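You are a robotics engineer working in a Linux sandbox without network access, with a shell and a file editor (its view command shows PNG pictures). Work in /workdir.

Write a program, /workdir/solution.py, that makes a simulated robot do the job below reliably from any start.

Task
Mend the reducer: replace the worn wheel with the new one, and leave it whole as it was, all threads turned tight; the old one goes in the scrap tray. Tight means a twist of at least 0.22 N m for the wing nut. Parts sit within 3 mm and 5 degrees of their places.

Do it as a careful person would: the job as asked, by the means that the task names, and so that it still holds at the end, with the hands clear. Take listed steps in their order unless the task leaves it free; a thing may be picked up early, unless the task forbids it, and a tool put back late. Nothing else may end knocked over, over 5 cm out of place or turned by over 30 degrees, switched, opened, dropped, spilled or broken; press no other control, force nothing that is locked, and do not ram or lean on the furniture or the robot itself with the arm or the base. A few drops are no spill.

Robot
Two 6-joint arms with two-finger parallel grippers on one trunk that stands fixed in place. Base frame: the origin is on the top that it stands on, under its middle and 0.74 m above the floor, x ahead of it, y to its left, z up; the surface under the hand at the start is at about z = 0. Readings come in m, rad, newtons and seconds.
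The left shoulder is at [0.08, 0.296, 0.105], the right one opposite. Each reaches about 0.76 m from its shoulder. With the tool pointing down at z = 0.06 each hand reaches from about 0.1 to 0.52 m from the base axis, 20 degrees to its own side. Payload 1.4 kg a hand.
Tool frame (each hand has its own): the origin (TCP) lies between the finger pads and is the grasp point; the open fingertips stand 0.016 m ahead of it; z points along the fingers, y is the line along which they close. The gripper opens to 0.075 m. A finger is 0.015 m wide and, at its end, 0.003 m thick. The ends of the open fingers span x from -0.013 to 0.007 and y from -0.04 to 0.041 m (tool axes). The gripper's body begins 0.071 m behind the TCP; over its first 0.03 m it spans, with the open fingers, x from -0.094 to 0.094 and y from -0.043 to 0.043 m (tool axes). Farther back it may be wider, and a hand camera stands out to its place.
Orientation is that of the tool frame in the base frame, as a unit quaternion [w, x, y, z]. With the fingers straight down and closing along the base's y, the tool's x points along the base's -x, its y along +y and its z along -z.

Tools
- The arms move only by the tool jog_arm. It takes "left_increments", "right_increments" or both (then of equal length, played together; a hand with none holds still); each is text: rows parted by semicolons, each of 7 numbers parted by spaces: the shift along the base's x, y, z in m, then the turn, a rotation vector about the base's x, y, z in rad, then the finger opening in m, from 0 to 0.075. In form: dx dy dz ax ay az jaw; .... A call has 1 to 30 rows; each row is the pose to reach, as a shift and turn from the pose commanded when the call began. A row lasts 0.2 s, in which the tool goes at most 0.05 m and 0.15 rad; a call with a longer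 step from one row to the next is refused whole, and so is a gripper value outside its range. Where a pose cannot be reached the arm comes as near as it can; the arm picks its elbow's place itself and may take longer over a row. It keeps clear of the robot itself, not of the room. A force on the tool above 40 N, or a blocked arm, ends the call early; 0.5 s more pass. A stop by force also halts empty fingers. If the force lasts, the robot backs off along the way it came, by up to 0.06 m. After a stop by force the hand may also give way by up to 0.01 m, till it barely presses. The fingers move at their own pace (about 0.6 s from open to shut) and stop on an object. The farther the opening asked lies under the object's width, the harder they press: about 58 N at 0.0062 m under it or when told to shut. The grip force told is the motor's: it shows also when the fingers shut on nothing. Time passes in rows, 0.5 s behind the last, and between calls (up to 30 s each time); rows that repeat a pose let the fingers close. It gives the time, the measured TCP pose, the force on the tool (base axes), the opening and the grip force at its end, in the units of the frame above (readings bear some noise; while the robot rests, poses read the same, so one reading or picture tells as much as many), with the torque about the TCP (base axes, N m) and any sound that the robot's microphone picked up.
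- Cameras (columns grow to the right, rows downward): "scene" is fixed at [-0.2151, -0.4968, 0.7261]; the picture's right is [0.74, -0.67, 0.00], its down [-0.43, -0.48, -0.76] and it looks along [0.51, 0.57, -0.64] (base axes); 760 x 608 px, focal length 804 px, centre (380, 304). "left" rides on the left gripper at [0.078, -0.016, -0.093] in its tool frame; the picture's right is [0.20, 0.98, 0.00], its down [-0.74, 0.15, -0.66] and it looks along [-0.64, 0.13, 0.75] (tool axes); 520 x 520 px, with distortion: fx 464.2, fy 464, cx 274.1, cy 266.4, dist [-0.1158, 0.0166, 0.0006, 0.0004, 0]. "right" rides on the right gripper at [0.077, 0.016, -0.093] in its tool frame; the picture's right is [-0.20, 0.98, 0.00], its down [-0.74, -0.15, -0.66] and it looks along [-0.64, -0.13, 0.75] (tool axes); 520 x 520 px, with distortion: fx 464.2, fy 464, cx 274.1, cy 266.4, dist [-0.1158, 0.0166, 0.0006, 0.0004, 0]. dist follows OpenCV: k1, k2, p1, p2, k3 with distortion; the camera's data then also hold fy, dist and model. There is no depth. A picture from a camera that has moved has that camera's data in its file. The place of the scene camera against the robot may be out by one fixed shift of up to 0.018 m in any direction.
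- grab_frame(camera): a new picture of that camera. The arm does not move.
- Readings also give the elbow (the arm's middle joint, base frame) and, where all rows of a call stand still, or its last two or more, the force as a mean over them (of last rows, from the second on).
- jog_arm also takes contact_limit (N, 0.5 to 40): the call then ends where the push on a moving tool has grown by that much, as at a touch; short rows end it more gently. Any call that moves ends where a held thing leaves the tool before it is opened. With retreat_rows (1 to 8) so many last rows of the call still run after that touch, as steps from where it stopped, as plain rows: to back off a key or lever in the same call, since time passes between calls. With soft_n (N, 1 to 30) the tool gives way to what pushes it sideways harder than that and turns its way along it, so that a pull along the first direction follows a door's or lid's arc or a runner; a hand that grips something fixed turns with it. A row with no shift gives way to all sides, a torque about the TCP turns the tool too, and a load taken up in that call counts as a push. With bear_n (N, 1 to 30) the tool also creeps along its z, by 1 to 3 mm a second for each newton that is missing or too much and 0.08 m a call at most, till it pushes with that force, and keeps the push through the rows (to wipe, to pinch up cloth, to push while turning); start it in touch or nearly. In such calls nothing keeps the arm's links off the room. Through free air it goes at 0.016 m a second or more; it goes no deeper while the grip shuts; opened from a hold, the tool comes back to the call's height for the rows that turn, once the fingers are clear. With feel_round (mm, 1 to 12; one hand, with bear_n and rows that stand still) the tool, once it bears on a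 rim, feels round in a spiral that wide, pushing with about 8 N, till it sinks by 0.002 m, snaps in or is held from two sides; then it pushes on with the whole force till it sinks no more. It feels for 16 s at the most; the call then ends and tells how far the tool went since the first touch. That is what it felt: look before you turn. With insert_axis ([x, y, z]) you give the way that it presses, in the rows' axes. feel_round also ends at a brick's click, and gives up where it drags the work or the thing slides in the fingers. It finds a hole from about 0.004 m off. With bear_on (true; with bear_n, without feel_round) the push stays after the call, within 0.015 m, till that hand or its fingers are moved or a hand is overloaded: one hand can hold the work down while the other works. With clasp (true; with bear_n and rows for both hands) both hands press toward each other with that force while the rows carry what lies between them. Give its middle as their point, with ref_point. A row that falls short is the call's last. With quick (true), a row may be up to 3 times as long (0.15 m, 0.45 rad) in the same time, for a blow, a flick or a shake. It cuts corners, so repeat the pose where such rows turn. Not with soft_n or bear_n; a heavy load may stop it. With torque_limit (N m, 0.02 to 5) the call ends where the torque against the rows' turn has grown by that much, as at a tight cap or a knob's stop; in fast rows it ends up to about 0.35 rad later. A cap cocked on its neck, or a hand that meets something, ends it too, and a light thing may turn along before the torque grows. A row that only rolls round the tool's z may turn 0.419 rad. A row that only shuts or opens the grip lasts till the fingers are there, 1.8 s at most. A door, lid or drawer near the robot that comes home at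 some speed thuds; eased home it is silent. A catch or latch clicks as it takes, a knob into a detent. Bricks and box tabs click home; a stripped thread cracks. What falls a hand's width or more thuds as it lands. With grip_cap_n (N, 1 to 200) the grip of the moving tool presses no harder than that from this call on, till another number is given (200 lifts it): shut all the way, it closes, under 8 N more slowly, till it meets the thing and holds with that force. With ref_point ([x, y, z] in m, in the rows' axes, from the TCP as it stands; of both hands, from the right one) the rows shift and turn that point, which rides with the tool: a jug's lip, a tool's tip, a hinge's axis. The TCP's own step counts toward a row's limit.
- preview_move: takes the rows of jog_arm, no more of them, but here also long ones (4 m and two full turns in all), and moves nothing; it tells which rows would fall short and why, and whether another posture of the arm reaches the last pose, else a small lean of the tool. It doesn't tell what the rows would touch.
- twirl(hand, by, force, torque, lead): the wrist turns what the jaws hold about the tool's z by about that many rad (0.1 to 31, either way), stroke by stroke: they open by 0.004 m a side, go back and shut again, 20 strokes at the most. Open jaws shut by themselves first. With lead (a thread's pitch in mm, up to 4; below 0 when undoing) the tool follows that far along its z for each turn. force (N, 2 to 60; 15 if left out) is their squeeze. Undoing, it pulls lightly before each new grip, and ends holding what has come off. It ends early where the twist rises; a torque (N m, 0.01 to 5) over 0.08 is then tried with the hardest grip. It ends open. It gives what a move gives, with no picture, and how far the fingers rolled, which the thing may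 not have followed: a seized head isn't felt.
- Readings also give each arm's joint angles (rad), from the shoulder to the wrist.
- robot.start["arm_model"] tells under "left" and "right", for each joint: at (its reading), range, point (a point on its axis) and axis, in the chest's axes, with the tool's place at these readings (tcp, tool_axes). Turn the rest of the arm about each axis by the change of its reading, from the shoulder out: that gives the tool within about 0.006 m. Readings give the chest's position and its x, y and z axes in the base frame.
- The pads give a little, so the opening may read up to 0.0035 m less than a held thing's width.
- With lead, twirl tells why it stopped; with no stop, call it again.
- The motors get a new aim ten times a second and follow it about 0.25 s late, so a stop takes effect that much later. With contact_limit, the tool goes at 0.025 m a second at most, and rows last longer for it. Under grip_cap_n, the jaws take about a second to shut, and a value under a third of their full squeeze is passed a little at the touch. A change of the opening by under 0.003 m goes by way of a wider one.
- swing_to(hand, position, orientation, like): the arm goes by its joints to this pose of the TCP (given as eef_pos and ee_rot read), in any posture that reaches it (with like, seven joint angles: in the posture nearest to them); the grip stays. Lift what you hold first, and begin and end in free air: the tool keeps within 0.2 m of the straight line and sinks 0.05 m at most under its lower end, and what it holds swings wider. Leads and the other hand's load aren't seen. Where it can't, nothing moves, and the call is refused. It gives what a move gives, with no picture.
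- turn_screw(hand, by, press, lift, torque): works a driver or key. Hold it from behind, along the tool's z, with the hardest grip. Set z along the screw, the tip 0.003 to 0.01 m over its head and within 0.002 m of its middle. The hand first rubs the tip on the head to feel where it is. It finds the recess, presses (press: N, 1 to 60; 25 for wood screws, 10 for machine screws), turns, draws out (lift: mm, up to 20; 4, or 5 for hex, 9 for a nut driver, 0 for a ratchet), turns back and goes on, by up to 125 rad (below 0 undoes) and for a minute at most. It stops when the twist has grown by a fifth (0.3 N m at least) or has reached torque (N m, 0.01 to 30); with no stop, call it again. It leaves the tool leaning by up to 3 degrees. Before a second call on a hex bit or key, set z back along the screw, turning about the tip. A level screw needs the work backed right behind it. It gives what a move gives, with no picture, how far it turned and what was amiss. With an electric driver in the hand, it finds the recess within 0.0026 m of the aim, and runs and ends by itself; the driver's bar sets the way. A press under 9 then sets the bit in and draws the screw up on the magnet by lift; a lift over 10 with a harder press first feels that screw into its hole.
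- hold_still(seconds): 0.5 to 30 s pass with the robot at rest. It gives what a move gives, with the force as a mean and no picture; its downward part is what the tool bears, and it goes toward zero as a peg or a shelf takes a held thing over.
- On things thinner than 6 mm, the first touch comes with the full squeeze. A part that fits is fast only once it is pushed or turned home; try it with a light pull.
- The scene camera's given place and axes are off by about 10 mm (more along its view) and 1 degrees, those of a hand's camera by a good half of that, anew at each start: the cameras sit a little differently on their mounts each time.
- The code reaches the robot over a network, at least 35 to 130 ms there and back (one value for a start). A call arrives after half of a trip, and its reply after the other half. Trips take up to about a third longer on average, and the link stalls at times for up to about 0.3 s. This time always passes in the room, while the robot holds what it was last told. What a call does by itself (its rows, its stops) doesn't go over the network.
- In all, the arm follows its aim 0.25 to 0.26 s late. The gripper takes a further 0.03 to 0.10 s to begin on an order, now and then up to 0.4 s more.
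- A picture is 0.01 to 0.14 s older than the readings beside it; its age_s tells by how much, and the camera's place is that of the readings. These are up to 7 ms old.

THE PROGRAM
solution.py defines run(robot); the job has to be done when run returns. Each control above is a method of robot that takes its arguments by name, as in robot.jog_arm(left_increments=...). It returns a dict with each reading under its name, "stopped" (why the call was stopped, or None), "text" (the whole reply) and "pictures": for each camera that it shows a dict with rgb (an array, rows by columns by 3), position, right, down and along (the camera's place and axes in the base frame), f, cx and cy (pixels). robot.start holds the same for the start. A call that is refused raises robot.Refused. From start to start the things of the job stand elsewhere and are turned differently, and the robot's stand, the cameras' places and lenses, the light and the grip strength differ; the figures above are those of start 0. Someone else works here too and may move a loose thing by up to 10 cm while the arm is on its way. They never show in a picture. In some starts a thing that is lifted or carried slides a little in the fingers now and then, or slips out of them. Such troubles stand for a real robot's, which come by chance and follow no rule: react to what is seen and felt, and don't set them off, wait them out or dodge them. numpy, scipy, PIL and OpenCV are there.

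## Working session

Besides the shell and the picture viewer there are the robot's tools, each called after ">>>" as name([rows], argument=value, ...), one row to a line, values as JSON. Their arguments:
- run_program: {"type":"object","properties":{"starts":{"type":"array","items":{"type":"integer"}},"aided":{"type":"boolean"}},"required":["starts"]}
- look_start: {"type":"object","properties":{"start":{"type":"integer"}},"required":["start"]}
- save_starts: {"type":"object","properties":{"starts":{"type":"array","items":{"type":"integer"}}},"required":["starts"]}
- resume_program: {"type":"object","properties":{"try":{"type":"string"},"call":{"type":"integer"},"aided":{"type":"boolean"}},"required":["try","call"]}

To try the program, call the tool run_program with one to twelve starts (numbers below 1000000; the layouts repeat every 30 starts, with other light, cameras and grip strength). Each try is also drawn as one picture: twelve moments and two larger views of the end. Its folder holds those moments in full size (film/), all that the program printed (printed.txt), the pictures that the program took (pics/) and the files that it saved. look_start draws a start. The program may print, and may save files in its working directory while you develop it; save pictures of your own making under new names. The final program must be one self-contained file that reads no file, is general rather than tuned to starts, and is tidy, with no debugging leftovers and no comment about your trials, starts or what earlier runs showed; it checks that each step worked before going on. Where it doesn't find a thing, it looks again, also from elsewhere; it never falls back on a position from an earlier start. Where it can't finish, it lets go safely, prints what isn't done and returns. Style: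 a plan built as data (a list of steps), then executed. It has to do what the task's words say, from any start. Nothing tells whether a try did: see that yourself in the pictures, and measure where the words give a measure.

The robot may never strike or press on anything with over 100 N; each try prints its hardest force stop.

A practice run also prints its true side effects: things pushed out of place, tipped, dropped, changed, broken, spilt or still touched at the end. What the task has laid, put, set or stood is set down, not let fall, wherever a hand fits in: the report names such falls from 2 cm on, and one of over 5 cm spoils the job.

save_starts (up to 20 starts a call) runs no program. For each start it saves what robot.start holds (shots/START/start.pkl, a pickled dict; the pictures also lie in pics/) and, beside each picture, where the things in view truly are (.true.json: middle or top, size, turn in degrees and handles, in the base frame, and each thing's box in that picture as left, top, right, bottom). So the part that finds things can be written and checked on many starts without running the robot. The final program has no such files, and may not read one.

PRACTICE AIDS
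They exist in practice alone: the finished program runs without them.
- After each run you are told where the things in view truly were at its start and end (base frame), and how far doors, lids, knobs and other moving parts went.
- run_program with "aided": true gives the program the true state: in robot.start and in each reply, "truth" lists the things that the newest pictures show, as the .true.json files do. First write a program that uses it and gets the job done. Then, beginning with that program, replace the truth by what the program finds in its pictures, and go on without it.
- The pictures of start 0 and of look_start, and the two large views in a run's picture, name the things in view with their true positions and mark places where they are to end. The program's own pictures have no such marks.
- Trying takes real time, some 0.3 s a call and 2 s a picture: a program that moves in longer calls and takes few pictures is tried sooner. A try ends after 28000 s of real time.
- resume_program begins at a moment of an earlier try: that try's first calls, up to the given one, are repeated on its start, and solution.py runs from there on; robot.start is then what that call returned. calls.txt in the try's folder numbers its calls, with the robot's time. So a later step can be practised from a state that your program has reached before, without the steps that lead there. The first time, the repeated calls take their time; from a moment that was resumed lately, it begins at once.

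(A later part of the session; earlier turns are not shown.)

>>> run_program(starts=[190,191,192,194,196,198,213,201,202,203,204,205], aided=true)

```text
start 190: the program ran to its end; ended at 1415 s after 1027 calls; force stops 0; side effects: none; picture: runs/033_start190/film.png
truly, at the start (base frame, m): keyed shaft middle [0.22, 0.15, 0.047], turned -180.0 degrees; new wheel middle [0.199, 0.012, 0.016], turned 126.0 degrees; side cover middle [0.22, 0.15, 0.061], turned -90.0 degrees; wing nut middle [0.18, 0.19, 0.069], turned -90.0 degrees; wing nut middle [0.26, 0.11, 0.069], turned -90.0 degrees; scrap tray top [0.336, -0.199, 0.004], turned -123.0 degrees; scrap tray middle [0.336, -0.199, 0.018], turned -123.0 degrees; reducer housing middle [0.227, 0.14, 0.036], turned -90.0 degrees; leaflet middle [0.465, 0.17, 0.133], turned -100.0 degrees
truly, at the end (base frame, m): keyed shaft middle [0.22, 0.15, 0.047], turned 180.0 degrees; side cover middle [0.219, 0.151, 0.061], turned -90.0 degrees; wing nut middle [0.18, 0.19, 0.069], turned 95.0 degrees; wing nut middle [0.26, 0.11, 0.069], turned -82.0 degrees; worn wheel middle [0.333, -0.206, 0.02], turned 101.0 degrees; scrap tray middle [0.336, -0.199, 0.018], turned -123.0 degrees; reducer housing middle [0.227, 0.141, 0.036], turned -90.0 degrees; leaflet middle [0.465, 0.17, 0.133], turned -100.0 degrees
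take off the cover: test drop
put the worn wheel in the scrap tray: test drop
fit the new wheel: test drop
fit the cover: test drop
fit the cover: the left arm was stopped: stopped in row 11 (left hand): the held thing left the tool; the commanded pose is now the measured one
fit the cover: the left arm was stopped: stopped in row 1 (left hand): the held thing left the tool; the commanded pose is now the measured one
end: call 1027, 1416 s (real 2467)

start 191: the program ran to its end; ended at 1228 s after 822 calls; force stops 0; side effects: none; picture: runs/033_start191/film.png
truly, at the start (base frame, m): keyed shaft middle [0.17, 0.2, 0.047], turned -180.0 degrees; new wheel middle [0.141, 0.01, 0.016], turned -69.0 degrees; side cover middle [0.17, 0.2, 0.061], turned -90.0 degrees; wing nut middle [0.13, 0.24, 0.069], turned -90.0 degrees; wing nut middle [0.21, 0.16, 0.069], turned -90.0 degrees; scrap tray top [0.289, -0.135, 0.004], turned -74.0 degrees; leaflet middle [0.406, 0.234, 0.133], turned -100.0 degrees; reducer housing middle [0.177, 0.19, 0.036], turned -90.0 degrees; scrap tray middle [0.289, -0.135, 0.018], turned -74.0 degrees
truly, at the end (base frame, m): keyed shaft middle [0.172, 0.201, 0.047], turned 167.0 degrees; side cover middle [0.172, 0.201, 0.061], turned -103.0 degrees; wing nut middle [0.142, 0.249, 0.069], turned -102.0 degrees; wing nut middle [0.202, 0.153, 0.069], turned -110.0 degrees; worn wheel middle [0.289, -0.134, 0.02], turned -20.0 degrees; scrap tray top [0.289, -0.135, 0.004], turned -74.0 degrees; leaflet middle [0.406, 0.234, 0.133], turned -100.0 degrees; reducer housing middle [0.177, 0.19, 0.036], turned -103.0 degrees; scrap tray middle [0.289, -0.135, 0.018], turned -74.0 degrees
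take off the cover: test drop
put the worn wheel in the scrap tray: test drop
fit the new wheel: test drop
fit the cover: test drop
end: call 822, 1228 s (real 2404)

start 192: the program ran to its end; ended at 1516 s after 1269 calls; force stops 0; side effects: none; picture: runs/033_start192/film.png
truly, at the start (base frame, m): keyed shaft middle [0.22, 0.15, 0.047], turned -180.0 degrees; new wheel middle [0.256, -0.017, 0.016], turned -101.0 degrees; side cover middle [0.22, 0.15, 0.061], turned -90.0 degrees; wing nut middle [0.18, 0.19, 0.069], turned -90.0 degrees; wing nut middle [0.26, 0.11, 0.069], turned -90.0 degrees; scrap tray top [0.226, -0.175, 0.004], turned -95.0 degrees; leaflet middle [0.432, 0.176, 0.133], turned -89.0 degrees; reducer housing middle [0.227, 0.14, 0.036], turned -90.0 degrees; scrap tray middle [0.226, -0.175, 0.018], turned -95.0 degrees
truly, at the end (base frame, m): keyed shaft middle [0.22, 0.15, 0.047], turned 179.0 degrees; new wheel middle [0.242, 0.276, 0.031], turned -90.0 degrees; steel spacer middle [0.36, 0.532, 0.006], turned -9.0 degrees; side cover middle [0.255, 0.452, 0.013], turned -50.0 degrees; scrap tray middle [0.226, -0.175, 0.018], turned -95.0 degrees; reducer housing middle [0.227, 0.141, 0.036], turned -90.0 degrees; leaflet middle [0.448, 0.178, 0.133], turned -91.0 degrees
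take off the cover: test drop
put the worn wheel in the scrap tray: test drop
fit the new wheel: test drop
fit the new wheel: the left arm was stopped: stopped in row 2 (left hand): the held thing left the tool; the commanded pose is now the measured one
fit the new wheel: the left arm was stopped: stopped in row 7 (left hand): the held thing left the tool; the commanded pose is now the measured one
fit the new wheel: the left arm was stopped: stopped in row 2 (left hand): the held thing left the tool; the commanded pose is now the measured one
fit the new wheel: the new wheel does not get to its place
fit the new wheel: the left arm was stopped: stopped in row 1 (left hand): the held thing left the tool; the commanded pose is now the measured one
fit the new wheel: the new wheel finds no footing
GAVE UP
let go: the left arm was stopped: stopped in row 8 (left hand): the arm was blocked (forearm on something outside); the commanded pose is now the measured one
end: call 1269, 1516 s (real 2564)

start 194: the program ran to its end; ended at 1177 s after 1175 calls; force stops 0; side effects: wg worn was dropped, not set down; picture: runs/033_start194/film.png
truly, at the start (base frame, m): keyed shaft middle [0.22, 0.05, 0.047], turned -180.0 degrees; new wheel middle [0.078, -0.078, 0.016], turned -171.0 degrees; side cover middle [0.22, 0.05, 0.061], turned -90.0 degrees; wing nut middle [0.18, 0.09, 0.069], turned -90.0 degrees; wing nut middle [0.26, 0.01, 0.069], turned -90.0 degrees; scrap tray top [0.247, -0.281, 0.004], turned -61.0 degrees; scrap tray middle [0.247, -0.281, 0.018], turned -61.0 degrees; leaflet middle [0.451, 0.134, 0.133], turned -91.0 degrees; reducer housing middle [0.227, 0.04, 0.036], turned -90.0 degrees
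truly, at the end (base frame, m): keyed shaft middle [0.22, 0.05, 0.047], turned -180.0 degrees; side cover middle [0.221, 0.05, 0.061], turned -90.0 degrees; wing nut middle [0.261, 0.01, 0.069], turned 84.0 degrees; scrap tray top [0.247, -0.281, 0.004], turned -61.0 degrees; scrap tray middle [0.247, -0.281, 0.018], turned -61.0 degrees; reducer housing middle [0.228, 0.04, 0.036], turned -90.0 degrees; leaflet middle [0.47, 0.133, 0.133], turned -94.0 degrees
take off the cover: test drop
put the worn wheel in the scrap tray: test drop
put the worn wheel in the scrap tray: the hand has no room for the worn wheel
put the worn wheel in the scrap tray: the hand has no room for the worn wheel
put the worn wheel in the scrap tray: the hand has no room for the worn wheel
put the worn wheel in the scrap tray: the hand has no room for the worn wheel
put the worn wheel in the scrap tray: the hand has no room for the worn wheel
put the worn wheel in the scrap tray: the right hand does not get to its place
SKIPPED
fit the new wheel: test drop
fit the cover: test drop
fit the cover: the left arm was stopped: stopped in row 20 (left hand): the arm was blocked (forearm on something outside); the commanded pose is now the measured one
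fit the cover: the left arm was stopped: stopped in row 5 (left hand): the arm was blocked; the commanded pose is now the measured one
end: call 1175, 1177 s (real 2583)

start 196: the program ran to its end; ended at 1093 s after 768 calls; force stops 0; side effects: none; picture: runs/033_start196/film.png
truly, at the start (base frame, m): keyed shaft middle [0.22, 0.15, 0.047], turned -180.0 degrees; new wheel middle [0.282, 0.0, 0.016], turned 49.0 degrees; side cover middle [0.22, 0.15, 0.061], turned -90.0 degrees; wing nut middle [0.18, 0.19, 0.069], turned -90.0 degrees; wing nut middle [0.26, 0.11, 0.069], turned -90.0 degrees; scrap tray top [0.311, -0.201, 0.004], turned -91.0 degrees; scrap tray middle [0.311, -0.201, 0.018], turned -91.0 degrees; leaflet middle [0.491, 0.252, 0.133], turned -74.0 degrees; reducer housing middle [0.227, 0.14, 0.036], turned -90.0 degrees
truly, at the end (base frame, m): keyed shaft middle [0.22, 0.15, 0.047], turned 178.0 degrees; side cover middle [0.22, 0.15, 0.061], turned -90.0 degrees; wing nut middle [0.26, 0.11, 0.069], turned -93.0 degrees; worn wheel middle [0.313, -0.2, 0.02], turned 99.0 degrees; scrap tray top [0.311, -0.201, 0.004], turned -91.0 degrees; scrap tray middle [0.311, -0.201, 0.018], turned -91.0 degrees; reducer housing middle [0.227, 0.14, 0.036], turned -90.0 degrees; leaflet middle [0.491, 0.252, 0.133], turned -74.0 degrees
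take off the cover: test drop
put the worn wheel in the scrap tray: test drop
fit the new wheel: test drop
fit the cover: test drop
end: call 768, 1092 s (real 2237)

start 198: the program ran to its end; ended at 1251 s after 819 calls; force stops 0; side effects: none; picture: runs/033_start198/film.png
truly, at the start (base frame, m): keyed shaft middle [0.22, 0.05, 0.047], turned -180.0 degrees; new wheel middle [0.2, -0.091, 0.016], turned 124.0 degrees; side cover middle [0.22, 0.05, 0.061], turned -90.0 degrees; wing nut middle [0.18, 0.09, 0.069], turned -90.0 degrees; wing nut middle [0.26, 0.01, 0.069], turned -90.0 degrees; scrap tray top [0.304, -0.261, 0.004], turned -82.0 degrees; scrap tray middle [0.304, -0.261, 0.018], turned -82.0 degrees; leaflet middle [0.545, 0.126, 0.133], turned -88.0 degrees; reducer housing middle [0.227, 0.04, 0.036], turned -90.0 degrees
truly, at the end (base frame, m): keyed shaft middle [0.22, 0.05, 0.047], turned -180.0 degrees; side cover middle [0.22, 0.05, 0.061], turned -90.0 degrees; wing nut middle [0.26, 0.01, 0.069], turned 76.0 degrees; worn wheel middle [0.303, -0.261, 0.02], turned 88.0 degrees; scrap tray top [0.304, -0.261, 0.004], turned -82.0 degrees; scrap tray middle [0.304, -0.261, 0.018], turned -82.0 degrees; reducer housing middle [0.227, 0.04, 0.036], turned -90.0 degrees; leaflet middle [0.545, 0.126, 0.133], turned -88.0 degrees
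take off the cover: test drop
put the worn wheel in the scrap tray: test drop
put the worn wheel in the scrap tray: the right arm was stopped: stopped in row 6 (right hand): the held thing left the tool; the commanded pose is now the measured one
put the worn wheel in the scrap tray: the right arm was stopped: stopped in row 6 (right hand): the held thing left the tool; the commanded pose is now the measured one
fit the new wheel: test drop
fit the cover: test drop
end: call 819, 1251 s (real 2299)

start 213: the program ran to its end; ended at 1140 s after 798 calls; force stops 0; side effects: none; picture: runs/033_start213/film.png
truly, at the start (base frame, m): keyed shaft middle [0.17, 0.15, 0.047], turned -180.0 degrees; new wheel middle [0.247, 0.01, 0.016], turned 159.0 degrees; side cover middle [0.17, 0.15, 0.061], turned -90.0 degrees; wing nut middle [0.13, 0.19, 0.069], turned -90.0 degrees; wing nut middle [0.21, 0.11, 0.069], turned -90.0 degrees; scrap tray top [0.225, -0.121, 0.004], turned -98.0 degrees; reducer housing middle [0.177, 0.14, 0.036], turned -90.0 degrees; leaflet middle [0.456, 0.088, 0.133], turned -87.0 degrees; scrap tray middle [0.225, -0.121, 0.018], turned -98.0 degrees
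truly, at the end (base frame, m): keyed shaft middle [0.171, 0.149, 0.047], turned -180.0 degrees; side cover middle [0.171, 0.149, 0.061], turned -90.0 degrees; wing nut middle [0.131, 0.189, 0.069], turned 77.0 degrees; wing nut middle [0.211, 0.109, 0.069], turned 87.0 degrees; worn wheel middle [0.224, -0.121, 0.02], turned 145.0 degrees; reducer housing middle [0.178, 0.14, 0.036], turned -90.0 degrees; scrap tray middle [0.225, -0.121, 0.018], turned -98.0 degrees; leaflet middle [0.457, 0.088, 0.133], turned -87.0 degrees
take off the cover: test drop
put the worn wheel in the scrap tray: test drop
fit the new wheel: test drop
fit the spacer: the spacer is not where it was
fit the cover: test drop
end: call 798, 1140 s (real 2252)

start 201: the program ran to its end; ended at 1414 s after 1059 calls; force stops 0; side effects: none; picture: runs/033_start201/film.png
truly, at the start (base frame, m): keyed shaft middle [0.22, 0.15, 0.047], turned -180.0 degrees; new wheel middle [0.344, 0.147, 0.016], turned 28.0 degrees; side cover middle [0.22, 0.15, 0.061], turned -90.0 degrees; wing nut middle [0.18, 0.19, 0.069], turned -90.0 degrees; wing nut middle [0.26, 0.11, 0.069], turned -90.0 degrees; scrap tray top [0.167, -0.137, 0.004], turned -112.0 degrees; reducer housing middle [0.227, 0.14, 0.036], turned -90.0 degrees; leaflet middle [0.532, 0.03, 0.133], turned -97.0 degrees; scrap tray middle [0.167, -0.137, 0.018], turned -112.0 degrees
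truly, at the end (base frame, m): keyed shaft middle [0.22, 0.15, 0.047], turned 180.0 degrees; side cover middle [0.22, 0.15, 0.061], turned -90.0 degrees; wing nut middle [0.324, 0.466, 0.011], turned -144.0 degrees; wing nut middle [0.343, 0.427, 0.011], turned 21.0 degrees; worn wheel middle [0.165, -0.14, 0.02], turned 169.0 degrees; scrap tray top [0.167, -0.137, 0.004], turned -112.0 degrees; reducer housing middle [0.227, 0.141, 0.036], turned -90.0 degrees; scrap tray middle [0.167, -0.137, 0.018], turned -112.0 degrees; leaflet middle [0.532, 0.03, 0.133], turned -97.0 degrees
take off the cover: test drop
put the worn wheel in the scrap tray: test drop
fit the new wheel: test drop
fit the cover: test drop
put on the first wing nut: the first wing nut is not to be seen
put on the first wing nut: the first wing nut is not to be seen
put on the first wing nut: the first wing nut is not to be seen
put on the first wing nut: the first wing nut is not to be seen
put on the first wing nut: the first wing nut is not to be seen
put on the first wing nut: the first wing nut is not to be seen
put on the first wing nut: the first wing nut is not to be seen
GAVE UP
end: call 1059, 1414 s (real 2288)

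start 202: the program ran to its end; ended at 1368 s after 1011 calls; force stops 0; side effects: none; picture: runs/033_start202/film.png
truly, at the start (base frame, m): keyed shaft middle [0.22, 0.05, 0.047], turned -180.0 degrees; new wheel middle [0.277, -0.136, 0.016], turned 131.0 degrees; side cover middle [0.22, 0.05, 0.061], turned -90.0 degrees; wing nut middle [0.18, 0.09, 0.069], turned -90.0 degrees; wing nut middle [0.26, 0.01, 0.069], turned -90.0 degrees; scrap tray top [0.235, -0.31, 0.004], turned -59.0 degrees; leaflet middle [0.496, 0.15, 0.133], turned -84.0 degrees; scrap tray middle [0.235, -0.31, 0.018], turned -59.0 degrees; reducer housing middle [0.227, 0.04, 0.036], turned -90.0 degrees
truly, at the end (base frame, m): keyed shaft middle [0.22, 0.05, 0.047], turned 180.0 degrees; side cover middle [0.22, 0.05, 0.061], turned -90.0 degrees; wing nut middle [0.18, 0.09, 0.069], turned 80.0 degrees; wing nut middle [0.26, 0.01, 0.069], turned 84.0 degrees; worn wheel middle [0.231, -0.315, 0.02], turned -152.0 degrees; scrap tray top [0.235, -0.31, 0.004], turned -59.0 degrees; scrap tray middle [0.235, -0.31, 0.018], turned -59.0 degrees; reducer housing middle [0.227, 0.041, 0.036], turned -90.0 degrees; leaflet middle [0.498, 0.149, 0.133], turned -84.0 degrees
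take off the cover: test drop
take off the cover: the cover finds no footing
take off the cover: the cover finds no footing
take off the cover: the cover finds no footing
take off the cover: the left arm was stopped: stopped in row 10 (left hand): the arm was blocked (forearm on something outside); the commanded pose is now the measured one
take off the cover: the cover finds no footing
put the worn wheel in the scrap tray: test drop
put the worn wheel in the scrap tray: the right arm was stopped: stopped in row 15 (right hand): the held thing left the tool; the commanded pose is now the measured one
fit the new wheel: test drop
fit the cover: test drop
end: call 1011, 1368 s (real 2459)

start 203: the program ran to its end; ended at 656 s after 565 calls; force stops 0; side effects: wg worn was dropped, not set down; picture: runs/033_start203/film.png
truly, at the start (base frame, m): keyed shaft middle [0.22, 0.05, 0.047], turned -180.0 degrees; new wheel middle [0.063, 0.155, 0.016], turned 44.0 degrees; side cover middle [0.22, 0.05, 0.061], turned -90.0 degrees; wing nut middle [0.18, 0.09, 0.069], turned -90.0 degrees; wing nut middle [0.26, 0.01, 0.069], turned -90.0 degrees; scrap tray top [0.254, -0.185, 0.004], turned 46.0 degrees; scrap tray middle [0.254, -0.185, 0.018], turned 46.0 degrees; leaflet middle [0.551, 0.084, 0.133], turned -92.0 degrees; reducer housing middle [0.227, 0.04, 0.036], turned -90.0 degrees
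truly, at the end (base frame, m): keyed shaft middle [0.22, 0.05, 0.047], turned -180.0 degrees; new wheel middle [0.063, 0.155, 0.016], turned 44.0 degrees; side cover middle [0.283, 0.197, 0.013], turned -41.0 degrees; worn wheel middle [0.064, -0.023, 0.031], turned -107.0 degrees; scrap tray top [0.254, -0.185, 0.004], turned 46.0 degrees; reducer housing middle [0.227, 0.04, 0.036], turned -90.0 degrees; scrap tray middle [0.254, -0.185, 0.018], turned 46.0 degrees; leaflet middle [0.551, 0.084, 0.133], turned -92.0 degrees
take off the second wing nut: the left arm was stopped: stopped in row 2 (left hand): the held thing left the tool; the commanded pose is now the measured one
take off the cover: test drop
put the worn wheel in the scrap tray: test drop
put the worn wheel in the scrap tray: the right hand does not get to its place
put the worn wheel in the scrap tray: row 1 steps farther than a row can; nothing moved
put the worn wheel in the scrap tray: row 1 steps farther than a row can; nothing moved
put the worn wheel in the scrap tray: row 1 steps farther than a row can; nothing moved
put the worn wheel in the scrap tray: row 1 steps farther than a row can; nothing moved
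put the worn wheel in the scrap tray: row 1 steps farther than a row can; nothing moved
SKIPPED
fit the new wheel: no arm can move the new wheel
fit the new wheel: no arm can move the new wheel
fit the new wheel: no arm can move the new wheel
fit the new wheel: no arm can move the new wheel
fit the new wheel: no arm can move the new wheel
fit the new wheel: no arm can move the new wheel
fit the new wheel: no arm can move the new wheel
GAVE UP
end: call 565, 656 s (real 1347)

start 204: the program ran to its end; ended at 1130 s after 778 calls; force stops 0; side effects: none; picture: runs/033_start204/film.png
truly, at the start (base frame, m): keyed shaft middle [0.22, 0.15, 0.047], turned -180.0 degrees; new wheel middle [0.141, -0.003, 0.016], turned 110.0 degrees; side cover middle [0.22, 0.15, 0.061], turned -90.0 degrees; wing nut middle [0.18, 0.19, 0.069], turned -90.0 degrees; wing nut middle [0.26, 0.11, 0.069], turned -90.0 degrees; reducer housing middle [0.227, 0.14, 0.036], turned -90.0 degrees; leaflet middle [0.431, 0.116, 0.133], turned -89.0 degrees; scrap tray middle [0.214, -0.205, 0.018], turned -106.0 degrees
truly, at the end (base frame, m): keyed shaft middle [0.22, 0.15, 0.047], turned 180.0 degrees; side cover middle [0.22, 0.15, 0.061], turned -90.0 degrees; wing nut middle [0.18, 0.19, 0.069], turned 102.0 degrees; wing nut middle [0.26, 0.11, 0.069], turned -81.0 degrees; worn wheel middle [0.214, -0.207, 0.02], turned -44.0 degrees; scrap tray top [0.214, -0.205, 0.004], turned -106.0 degrees; scrap tray middle [0.214, -0.205, 0.018], turned -106.0 degrees; reducer housing middle [0.227, 0.14, 0.036], turned -90.0 degrees; leaflet middle [0.434, 0.116, 0.133], turned -89.0 degrees
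take off the cover: test drop
put the worn wheel in the scrap tray: test drop
fit the new wheel: test drop
fit the cover: test drop
end: call 778, 1130 s (real 2175)

start 205: the program ran to its end; ended at 1024 s after 667 calls; force stops 0; side effects: none; picture: runs/033_start205/film.png
truly, at the start (base frame, m): keyed shaft middle [0.22, 0.15, 0.047], turned -180.0 degrees; new wheel middle [0.286, -0.018, 0.016], turned 18.0 degrees; side cover middle [0.22, 0.15, 0.061], turned -90.0 degrees; wing nut middle [0.18, 0.19, 0.069], turned -90.0 degrees; wing nut middle [0.26, 0.11, 0.069], turned -90.0 degrees; leaflet middle [0.527, 0.208, 0.133], turned -84.0 degrees; scrap tray middle [0.278, -0.195, 0.018], turned -116.0 degrees; reducer housing middle [0.227, 0.14, 0.036], turned -90.0 degrees
truly, at the end (base frame, m): keyed shaft middle [0.22, 0.15, 0.047], turned 180.0 degrees; side cover middle [0.22, 0.15, 0.061], turned -90.0 degrees; wing nut middle [0.18, 0.19, 0.069], turned 93.0 degrees; wing nut middle [0.26, 0.11, 0.069], turned -83.0 degrees; worn wheel middle [0.278, -0.196, 0.02], turned -166.0 degrees; scrap tray top [0.278, -0.195, 0.004], turned -116.0 degrees; scrap tray middle [0.278, -0.195, 0.018], turned -116.0 degrees; reducer housing middle [0.227, 0.14, 0.036], turned -90.0 degrees; leaflet middle [0.527, 0.208, 0.133], turned -84.0 degrees
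take off the cover: test drop
put the worn wheel in the scrap tray: test drop
fit the new wheel: test drop
fit the cover: test drop
end: call 667, 1024 s (real 1875)
```

```bash
cd /workdir; ls; ls runs | tail -15; wc -l src/*.py; cat mk.sh; cat dev/key.sh dev/ctx.sh
```

```text
dev
layouts.txt
mk.sh
pics
runs
shots
solution.py
src
start0
032_start199
032_start200
032_start213
033_start190
033_start191
033_start192
033_start194
033_start196
033_start198
033_start201
033_start202
033_start203
033_start204
033_start205
033_start213
  124 src/a_geometry.py
  355 src/b_vision.py
  119 src/c_shapes.py
   43 src/d_chain.py
  245 src/e_arm.py
  162 src/f_things.py
  343 src/g_bench.py
  496 src/h_job.py
   50 src/i_run.py
 1937 total
#!/bin/bash
cd /workdir; (cat src/*.py dev/harness.py; for a in "$@"; do echo "$a"; done) > solution.py; python3 -m pyflakes solution.py 2>/dev/null | head; python3 -c "import ast;ast.parse(open('solution.py').read())"
#!/bin/bash
# key.sh run_start stepnumber [max]
awk -v k="$2" '/=====/{on=($4==k)} on' runs/${1/_/_start}/log.txt | grep -E "DROP|TROUBLE|any_pose|first_clear|=====|next_leg|shut" | sed -E 's/ +/ /g; s/ l0.0//g; s/; the commanded.*//; s/ [0-9]+s\]/]/; s/the (left|right) arm was stopped: stopped//' | cut -c1-135 | head -${3:-40}
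#!/bin/bash
# ctx.sh run_start pattern before after [max]
grep -v preview_move runs/${1/_/_start}/log.txt | grep -m${5:-1} -B$3 -A$4 -E "$2" | sed -E 's/ +/ /g; s/ l0.0//g; s/; the commanded.*//' | cut -c1-185
```

```bash
cd /workdir; cat src/g_bench.py
```

```text
# ---------------------------------------------------------------- looking and moving about

SEEN = 0.5              # the least score of a fit that is believed
GLIMPSED = 0.38         # the same for a part that has fallen
REACH = 405             # how far from its foot an arm works with ease


class Bench:
    """Knows the arms and the things, finds the things and moves the hands between them.
    `main` is the arm that works on the reducer, `arm` the one in use."""

    def __init__(self, robot):
        self.robot, self.table = robot, Table()
        self.arms = [Arm(robot, side) for side in ("left", "right")]
        self.main = self.arm = None
        self.open_shape, self.closed_shape = housing_shape(), closed_shape()
        self.reducer = Thing("reducer", self.closed_shape, 64, 58, np.pi / 2, "blue")
        self.tray = Thing("scrap tray", tray_shape(), 88, 35, np.pi, "red")
        self.nuts = [wing_nut("first wing nut", STUDS[0]), wing_nut("second wing nut", STUDS[1])]
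        self.cover, self.spacer = side_cover(), spacer()
        self.worn, self.new = wheel("worn wheel", 1.16, 0.39), wheel("new wheel", 1.89, 0.95)
        self.parts = [*self.nuts, self.cover, self.spacer, self.worn, self.new]
        self.things = [trunk(), self.reducer, self.tray, *self.parts]
        for part in self.parts[:-1]:
            part.carrier, part.local = self.reducer, part.seat
        self.bulk = Thing("reducer with its nuts", closed_shape(), 64, 80, np.pi / 2, "blue")
        self.bulk.carrier, self.bulk.local = self.reducer, np.eye(4)
        for nut in self.nuts:
            self.bulk.shape.post(nut.radius, 0, 80, nut.seat[:2, 3])
        self.scene_error = np.zeros(3)

    @property
    def held(self):
        return next((part for part in self.parts if part.carrier in self.arms), None)

    def besides(self, *things):
        """All other things whose places are known."""
        return [thing for thing in self.things if thing not in things and thing.at is not None]

    def put(self, thing, T, carrier=None):
        thing.put(T, carrier)
        self.reducer.shape = self.closed_shape if self.seated(self.cover) else self.open_shape

    def seated(self, part):
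        return part.carrier is self.reducer and part.local[2, 3] < part.rest + 1.5

    # moving

    def travel(self, goal, jaw=None, within=None):
        """Go up, round the arm's foot over everything in the way, and down to the goal."""
        arm, part = self.arm, self.held
        points = hand_points(max(jaw or 0, arm.width))
        if part:
            points = np.vstack([points, apply(part.local, part.hull * [1.1, 1.1, 1]) + [0, 0, 8]])
        ends = np.array([(arm.distance(T), arm.bearing(T), wrap(yaw_of(T) - arm.bearing(T)), T[2, 3])
                         for T in (arm.at, goal)])
        out, around, roll, _ = np.abs(ends[1] - ends[0])
        count = int(max(np.hypot(out, around * ends[:, 0].max()) / 30, roll / 0.27)) + 2
        way = [hand_pose(*arm.foot + r * heading(a), z, a + w) for r, a, w, z in np.linspace(*ends, count)]
        way[1:-1] = [self.drawn_in(T, points + [0, 0, min(T[2, 3] - 135, 0)]) for T in way[1:-1]]
        heights = np.maximum(self.table.heights(self.besides(part), 16), 35 if arm.calibrated else 115)
        needs = [max(T[2, 3], min(T[2, 3] + 10 - self.clearance(apply(T, points), heights), 165)) for T in way]
        tops = np.minimum(np.maximum.accumulate(needs), np.maximum.accumulate(needs[::-1])[::-1])
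        way = [arm.leaning(raised(T, top - T[2, 3])) for T, top in zip(way, tops)]
        arm.go(way[0], way[0] if jaw in (None, arm.jaw) else jaw, *way[1:], arm.leaning(goal),
               within=within, quick=not part)

    def clearance(self, points, heights):
        """How far these points are above whatever stands under them."""
        under = heights[self.table.cells(points)]
        return np.min(points[:, 2] - under, where=under > 0, initial=np.inf)

    def drawn_in(self, T, points):
        """Pose T, brought nearer to the arm's foot till these points of the tool are clear of the slope."""
        inward = pose(np.r_[-8 * heading(self.arm.bearing(T)), 0])
        while self.clearance(apply(T, points), self.table.slope) < 0 and self.arm.distance(T) > 165:
            T = inward @ T
        return T

    def withdraw(self, outward=0.25):
        """Bring the hand close to its own foot, high up, turned away from the middle by `outward`."""
        bearing = outward * np.sign(self.arm.foot[1])
        self.travel(hand_pose(*self.arm.foot + 175 * heading(bearing), 145, bearing), None if self.held else 75)

    def use(self, arm):
        if self.arm not in (None, arm):
            self.withdraw()
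        self.arm = arm
        if self.main and not arm.calibrated:
            self.calibrate()

    def arm_for(self, T, favourite):
        """The arm for working at T: the favourite if it reaches, else the nearer one."""
        if favourite and favourite.distance(T) < REACH:
            return favourite
        return min(self.arms, key=lambda arm: arm.distance(T))

    # looking

    def view(self, middle, turn, above):
        """A picture of a place, from so far round it and with the TCP so far above it."""
        arm = self.arm
        yaw = arm.bearing(middle) + turn
        away = middle[:2, 3] - (0.65 * above - 16) * heading(yaw) - arm.foot
        place = arm.foot + unit(away) * np.clip(norm(away), 150, 345 if arm.calibrated else 320)
        if norm(away) > 345:
            yaw = angle_of(middle[:2, 3] - place + 60 * heading(yaw))
        height = max(middle[2, 3] + above, 0 if arm.calibrated else 140)
        self.travel(self.drawn_in(hand_pose(*place, height, yaw), hand_points(75) - 25 * UP), None if self.held else 75)
        return arm.snap()

    def in_front(self, shot, *things):
        """What may hide these things in a picture."""
        return [(other.shape, inv(shot.camera) @ other.at) for other in self.besides(*things)
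                if other.carrier in self.arms or norm(other.at[:2, 3] - things[0].at[:2, 3]) < 170]

    def sight(self, shot, **options):
        """Bring the arm and the reducer into agreement by a picture; tells whether it was seen."""
        arm, reducer = self.arm, self.reducer
        others = self.in_front(shot, reducer, self.seated(self.cover) and self.cover) if arm.calibrated else ()
        seen = arm.sight(shot, reducer.shape, reducer.at, others, **options)
        if seen and arm is self.main:
            moved = arm.shed_slide() @ reducer.at
            reducer.put(upright(*moved[:2, 3], 0, yaw_of(moved)))
            shot.camera = arm.at @ arm.mount
        return seen

    def align(self, shot):
        if not (self.sight(shot) or self.held is self.cover or self.sight(shot, slip=6, search=50)):
            raise Trouble("the reducer is not where it was")

    def calibrate(self):
        """Learn the errors of the arm in use from pictures of its fingers and of the reducer."""
        arm, seen = self.arm, 0
        for outward in (0.25, 0.8, -0.3):
            self.withdraw(outward)
            if arm.find_mount():
                break
        else:
            raise Trouble(f"the {arm.side} camera does not show its fingers")
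        arm.pivot = self.reducer.at
        for turn, above in [(0, 85), (1.5, 65), (0.7, 55), (-0.8, 60), (-1.5, 70)]:
            shot = self.view(raised(self.reducer.at, 58), turn if arm is self.main else turn / 3, above)
            if self.sight(shot, search=30 if seen else 100):
                seen, arm.calibrated = seen + 1, True
                if arm is self.main:
                    self.orient(shot)
        if seen < 3:
            arm.errors, arm.doubt, arm.calibrated = np.zeros(18), np.diag(ERROR_SPREAD ** 2), False
            raise Trouble(f"the {arm.side} camera does not show the reducer")

    def orient(self, shot):
        """Of the four ways in which the square reducer may stand, take the one that explains most."""
        whole = closed_shape()
        for nut in self.nuts:
            whole.add(nut.shape, nut.seat)
        ways = [turned(self.reducer.at, k * np.pi / 2) for k in range(4)]
        fits = [refined([(shot, ())], whole, T, [0.5] * 6, reaches=(3, 2)) for T in ways]
        merits = [(fit.score - 0.4) * fit.count - (10 if k else 0) for k, fit in enumerate(fits)]
        self.reducer.put(ways[np.argmax(merits)])

    def match(self, shot, thing, guesses, spread, reach, shape=None):
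        """The best fit of a thing in a picture, from guessed poses that may be `reach` pixels off."""
        others = self.in_front(shot, thing, thing is self.cover and self.seated(thing) and self.reducer)
        if not self.arm.calibrated:
            guesses = [raised(T, z) for T in guesses for z in range(-24, 25, 12)]
            others, spread = (), (10, 10, 12, 5, 5, 6)
        shape = shape or thing.shape
        return max((refined([(shot, others)], shape, T, spread, reaches=(8, 6, 4, 3, 2, 2)[thing.radius < 40:])
                    for T in likely_poses(shot, shape, guesses, others, reach)), key=lambda fit: fit.score)

    def places_for(self, thing, tried=()):
        """The places on the table at which a thing is worth looking for."""
        places = self.table.places[::2, ::2].reshape(-1, 3)
        distances = np.min([norm(places[:, :2] - arm.foot) for arm in self.arms], 0)
        places = places[(places[:, 0] > 10) & (distances < 480)]
        for other in self.besides(thing, self.tray, self.held):
            if other.carrier is not thing:
                places = places[norm(places[:, :2] - other.at[:2, 3]) > other.radius]
        for place in tried:
            places = places[norm(places - place) > 100]
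        return places

    def recognise(self, shot, thing):
        """Find a thing that stands on the table or in the tray, anywhere in a picture."""
        place, score = spot(shot, thing, self.places_for(thing))
        anchors = [thing.at, upright(*place, yaw_of(thing.at))] if score > 0.2 else [thing.at]
        fit = self.match(shot, thing, [turned(T, turn) for T in anchors for turn in thing.turns()],
                         (4, 4, 2.5, 0.4, 0.4, 5), 70)
        another = thing in self.parts and any(norm(other.at[:3, 3] - fit.at[:3, 3]) < 10
                                              for other in self.besides(thing, self.tray))
        if fit.score < SEEN or another:
            thing.put(anchors[-1])
            return False
        thing.fallen = False
        if thing is self.reducer:
            thing.put(upright(*apply(fit.at, 55 * UP)[:2], 0, yaw_of(fit.at)))
        else:
            thing.put(turned(level(fit.at), keyway_turn(shot, fit.at) if thing is self.new else 0), thing.carrier)
        return True

    def follow(self, shot, thing):
        """Measure anew a thing that stands about where it is thought to; tells whether it does."""
        fit = self.match(shot, thing, [thing.at], (3, 3, 1.5, 0.3, 0.3, 3), 20)
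        if fit.score > SEEN:
            thing.put(level(fit.at), thing.carrier)
        return fit.score > SEEN

    def on_peg(self, shot, part, reach=0):
        """Measure how high a part sits on its shaft or stud, and how it is turned; tells whether it does."""
        base = self.reducer.at @ upright(*part.seat[:2, 3], 0, yaw_of(inv(self.reducer.at) @ part.at))
        guesses = [turned(raised(base, z), turn)
                   for z in np.arange(part.seat[2, 3], min(part.rest + 22, part.peg), 2) for turn in part.turns()]
        fit = self.match(shot, part, guesses, (0.3, 0.3, 2, 0.3, 0.3, 5), reach)
        if fit.score > SEEN:
            part.fallen = False
            self.put(part, upright(*base[:2, 3], fit.at[2, 3], yaw_of(fit.at)), self.reducer)
        return fit.score > SEEN

    def see(self, thing):
        """Look at the place of a thing, from other sides too if need be; tells whether it is there."""
        for turn in (0, 0.6, -0.6, 0.2):
            before = thing.at
            shot = self.view(raised(thing.at, thing.height), turn, max(60, 1.3 * thing.radius))
            if self.arm.calibrated and not self.held:
                self.table.note(shot, self.besides())
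            if self.recognise(shot, thing) and norm(thing.at[:2, 3] - before[:2, 3]) < 40:
                return True
        return False

    def survey(self, part):
        """Look from three sides and from high up for a part that has fallen; tells whether it lies there."""
        def look(place, turn):
            shot = self.view(upright(*place[:2], 50), turn, 85)
            return shot, patch_of(shot, part.colour, self.besides(part))
        shot, patch = look(part.at[:3, 3], 0)
        if not len(patch):
            return False
        place = shot.on_level(patch.mean(0), 35)[0]
        shots, patches = zip(*[look(place, turn) for turn in (0, 0.8, -0.8)])
        if not any(len(patch) for patch in patches):
            return False
        part.put(pose(place, part.at[:3, :3]))
        fit = any_pose([(shot, self.in_front(shot, part)) for shot in shots], patches, part)
        if fit.score < GLIMPSED:
            return False
        turn = yaw_of(part.at) - yaw_of(fit.at)
        part.put(fit.at @ upright(0, 0, 0, turn - wrap(turn, part.period)))
        if lean_of(part.at) > 6 * DEG or part.at[2, 3] > 10:
            return True
        part.put(upright(*part.at[:2, 3], 0, yaw_of(part.at)))
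        return self.see(part)

    def fell_back(self, part):
        """Look from high up whether a part that has fallen is on the shaft again."""
        self.use(self.main)
        shot = self.view(raised(self.reducer.at, 50), 0, 85)
        self.sight(shot)
        return self.on_peg(shot, part, 8)

    def vacant(self, T, radius):
        """Look whether the table is still empty round T."""
        shot = self.view(T, 0, 100)
        shot.cover_things(self.besides(), 14)
        taken = self.table.showing(shot, shot.mask("steel")) & (norm(self.table.places - T[:3, 3]) < radius + 4)
        if taken.sum() > 5:
            self.table.bare &= cv2.dilate(np.uint8(taken), disc(10)) == 0
        return taken.sum() <= 5

    def sweep(self):
        """Pictures of the table all round the arm in use."""
        for outward in (1.1, 0.6, 0.1, -0.4, -0.9, -1.35):
            self.withdraw(outward)
            yield self.arm.snap()

    def clues(self, thing):
        """Places at which to look for a thing: its last, what the scene camera shows, what the hands' do."""
        tried = []
        if thing.local is not None:
            yield thing.at[:3, 3]
        if thing.fallen:
            yield self.reducer.at[:3, 3]
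        scene = Shot(self.robot.grab_frame(camera="scene")["pictures"]["scene"])
        scene.camera = pose(self.scene_error) @ scene.camera
        for _ in range(2):
            place, score = spot(scene, thing, self.places_for(thing, tried))
            if score > 0.12:
                tried.append(place)
                yield place
        for arm in sorted(self.arms, key=lambda arm: arm is not self.arm):
            self.use(arm)
            place, score = max((spot(shot, thing, self.places_for(thing)) for shot in self.sweep()), key=lambda s: s[1])
            if score > 0.15:
                yield place

    def find(self, thing, favourite=None):
        """Find a thing on the table, with the favourite arm if it reaches; tells whether it was found."""
        last, carrier = thing.at, thing.carrier
        for place in self.clues(thing):
            self.put(thing, upright(*place[:2], 0, 0 if last is None else yaw_of(last)))
            self.use(self.arm_for(thing.at, favourite or self.main))
            if self.survey(thing) if thing.fallen else self.see(thing):
                return True
        self.put(thing, last, carrier)
        return False

    def inspect(self, part):
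        """Look for a part on its shaft or stud; tells whether it is there."""
        self.use(self.main)
        for turn in (0, 0.7, -0.7):
            shot = self.view(raised(self.reducer.at @ part.seat, part.height), turn,
                             part.peg + 28 - part.seat[2, 3] - part.height)
            if not (self.sight(shot) or self.sight(shot, slip=6, search=50)):
                self.find(self.reducer)
            elif self.on_peg(shot, part):
                return True
        return False

    def locate(self, thing, favourite=None):
        """Find a thing wherever it is, looking first where it was last.
        If it is not found standing, the next search takes it for fallen."""
        mounted = thing.carrier is self.reducer or thing.fallen and self.fell_back(thing)
        if not (mounted and self.inspect(thing) or self.find(thing, favourite)
                or thing in self.parts and thing.local is not None and self.inspect(thing)):
            thing.fallen = bool(thing.spans)
            raise Trouble(f"the {thing.name} is not to be seen")

    def find_reducer(self):
        self.main = None
        self.locate(self.reducer)
        self.main = self.arm_for(self.reducer.at, None)
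        self.use(self.main)
        place, score = spot(Shot(self.robot.start["pictures"]["scene"]), self.reducer, self.places_for(self.reducer))
        if score > 0.4 and norm(self.reducer.at[:3, 3] - place) < 80:
            self.scene_error = self.reducer.at[:3, 3] - place

    def map_table(self):
        self.use(self.main)
        for shot in self.sweep():
            self.sight(shot, search=20)
            self.table.note(shot, self.besides())
```

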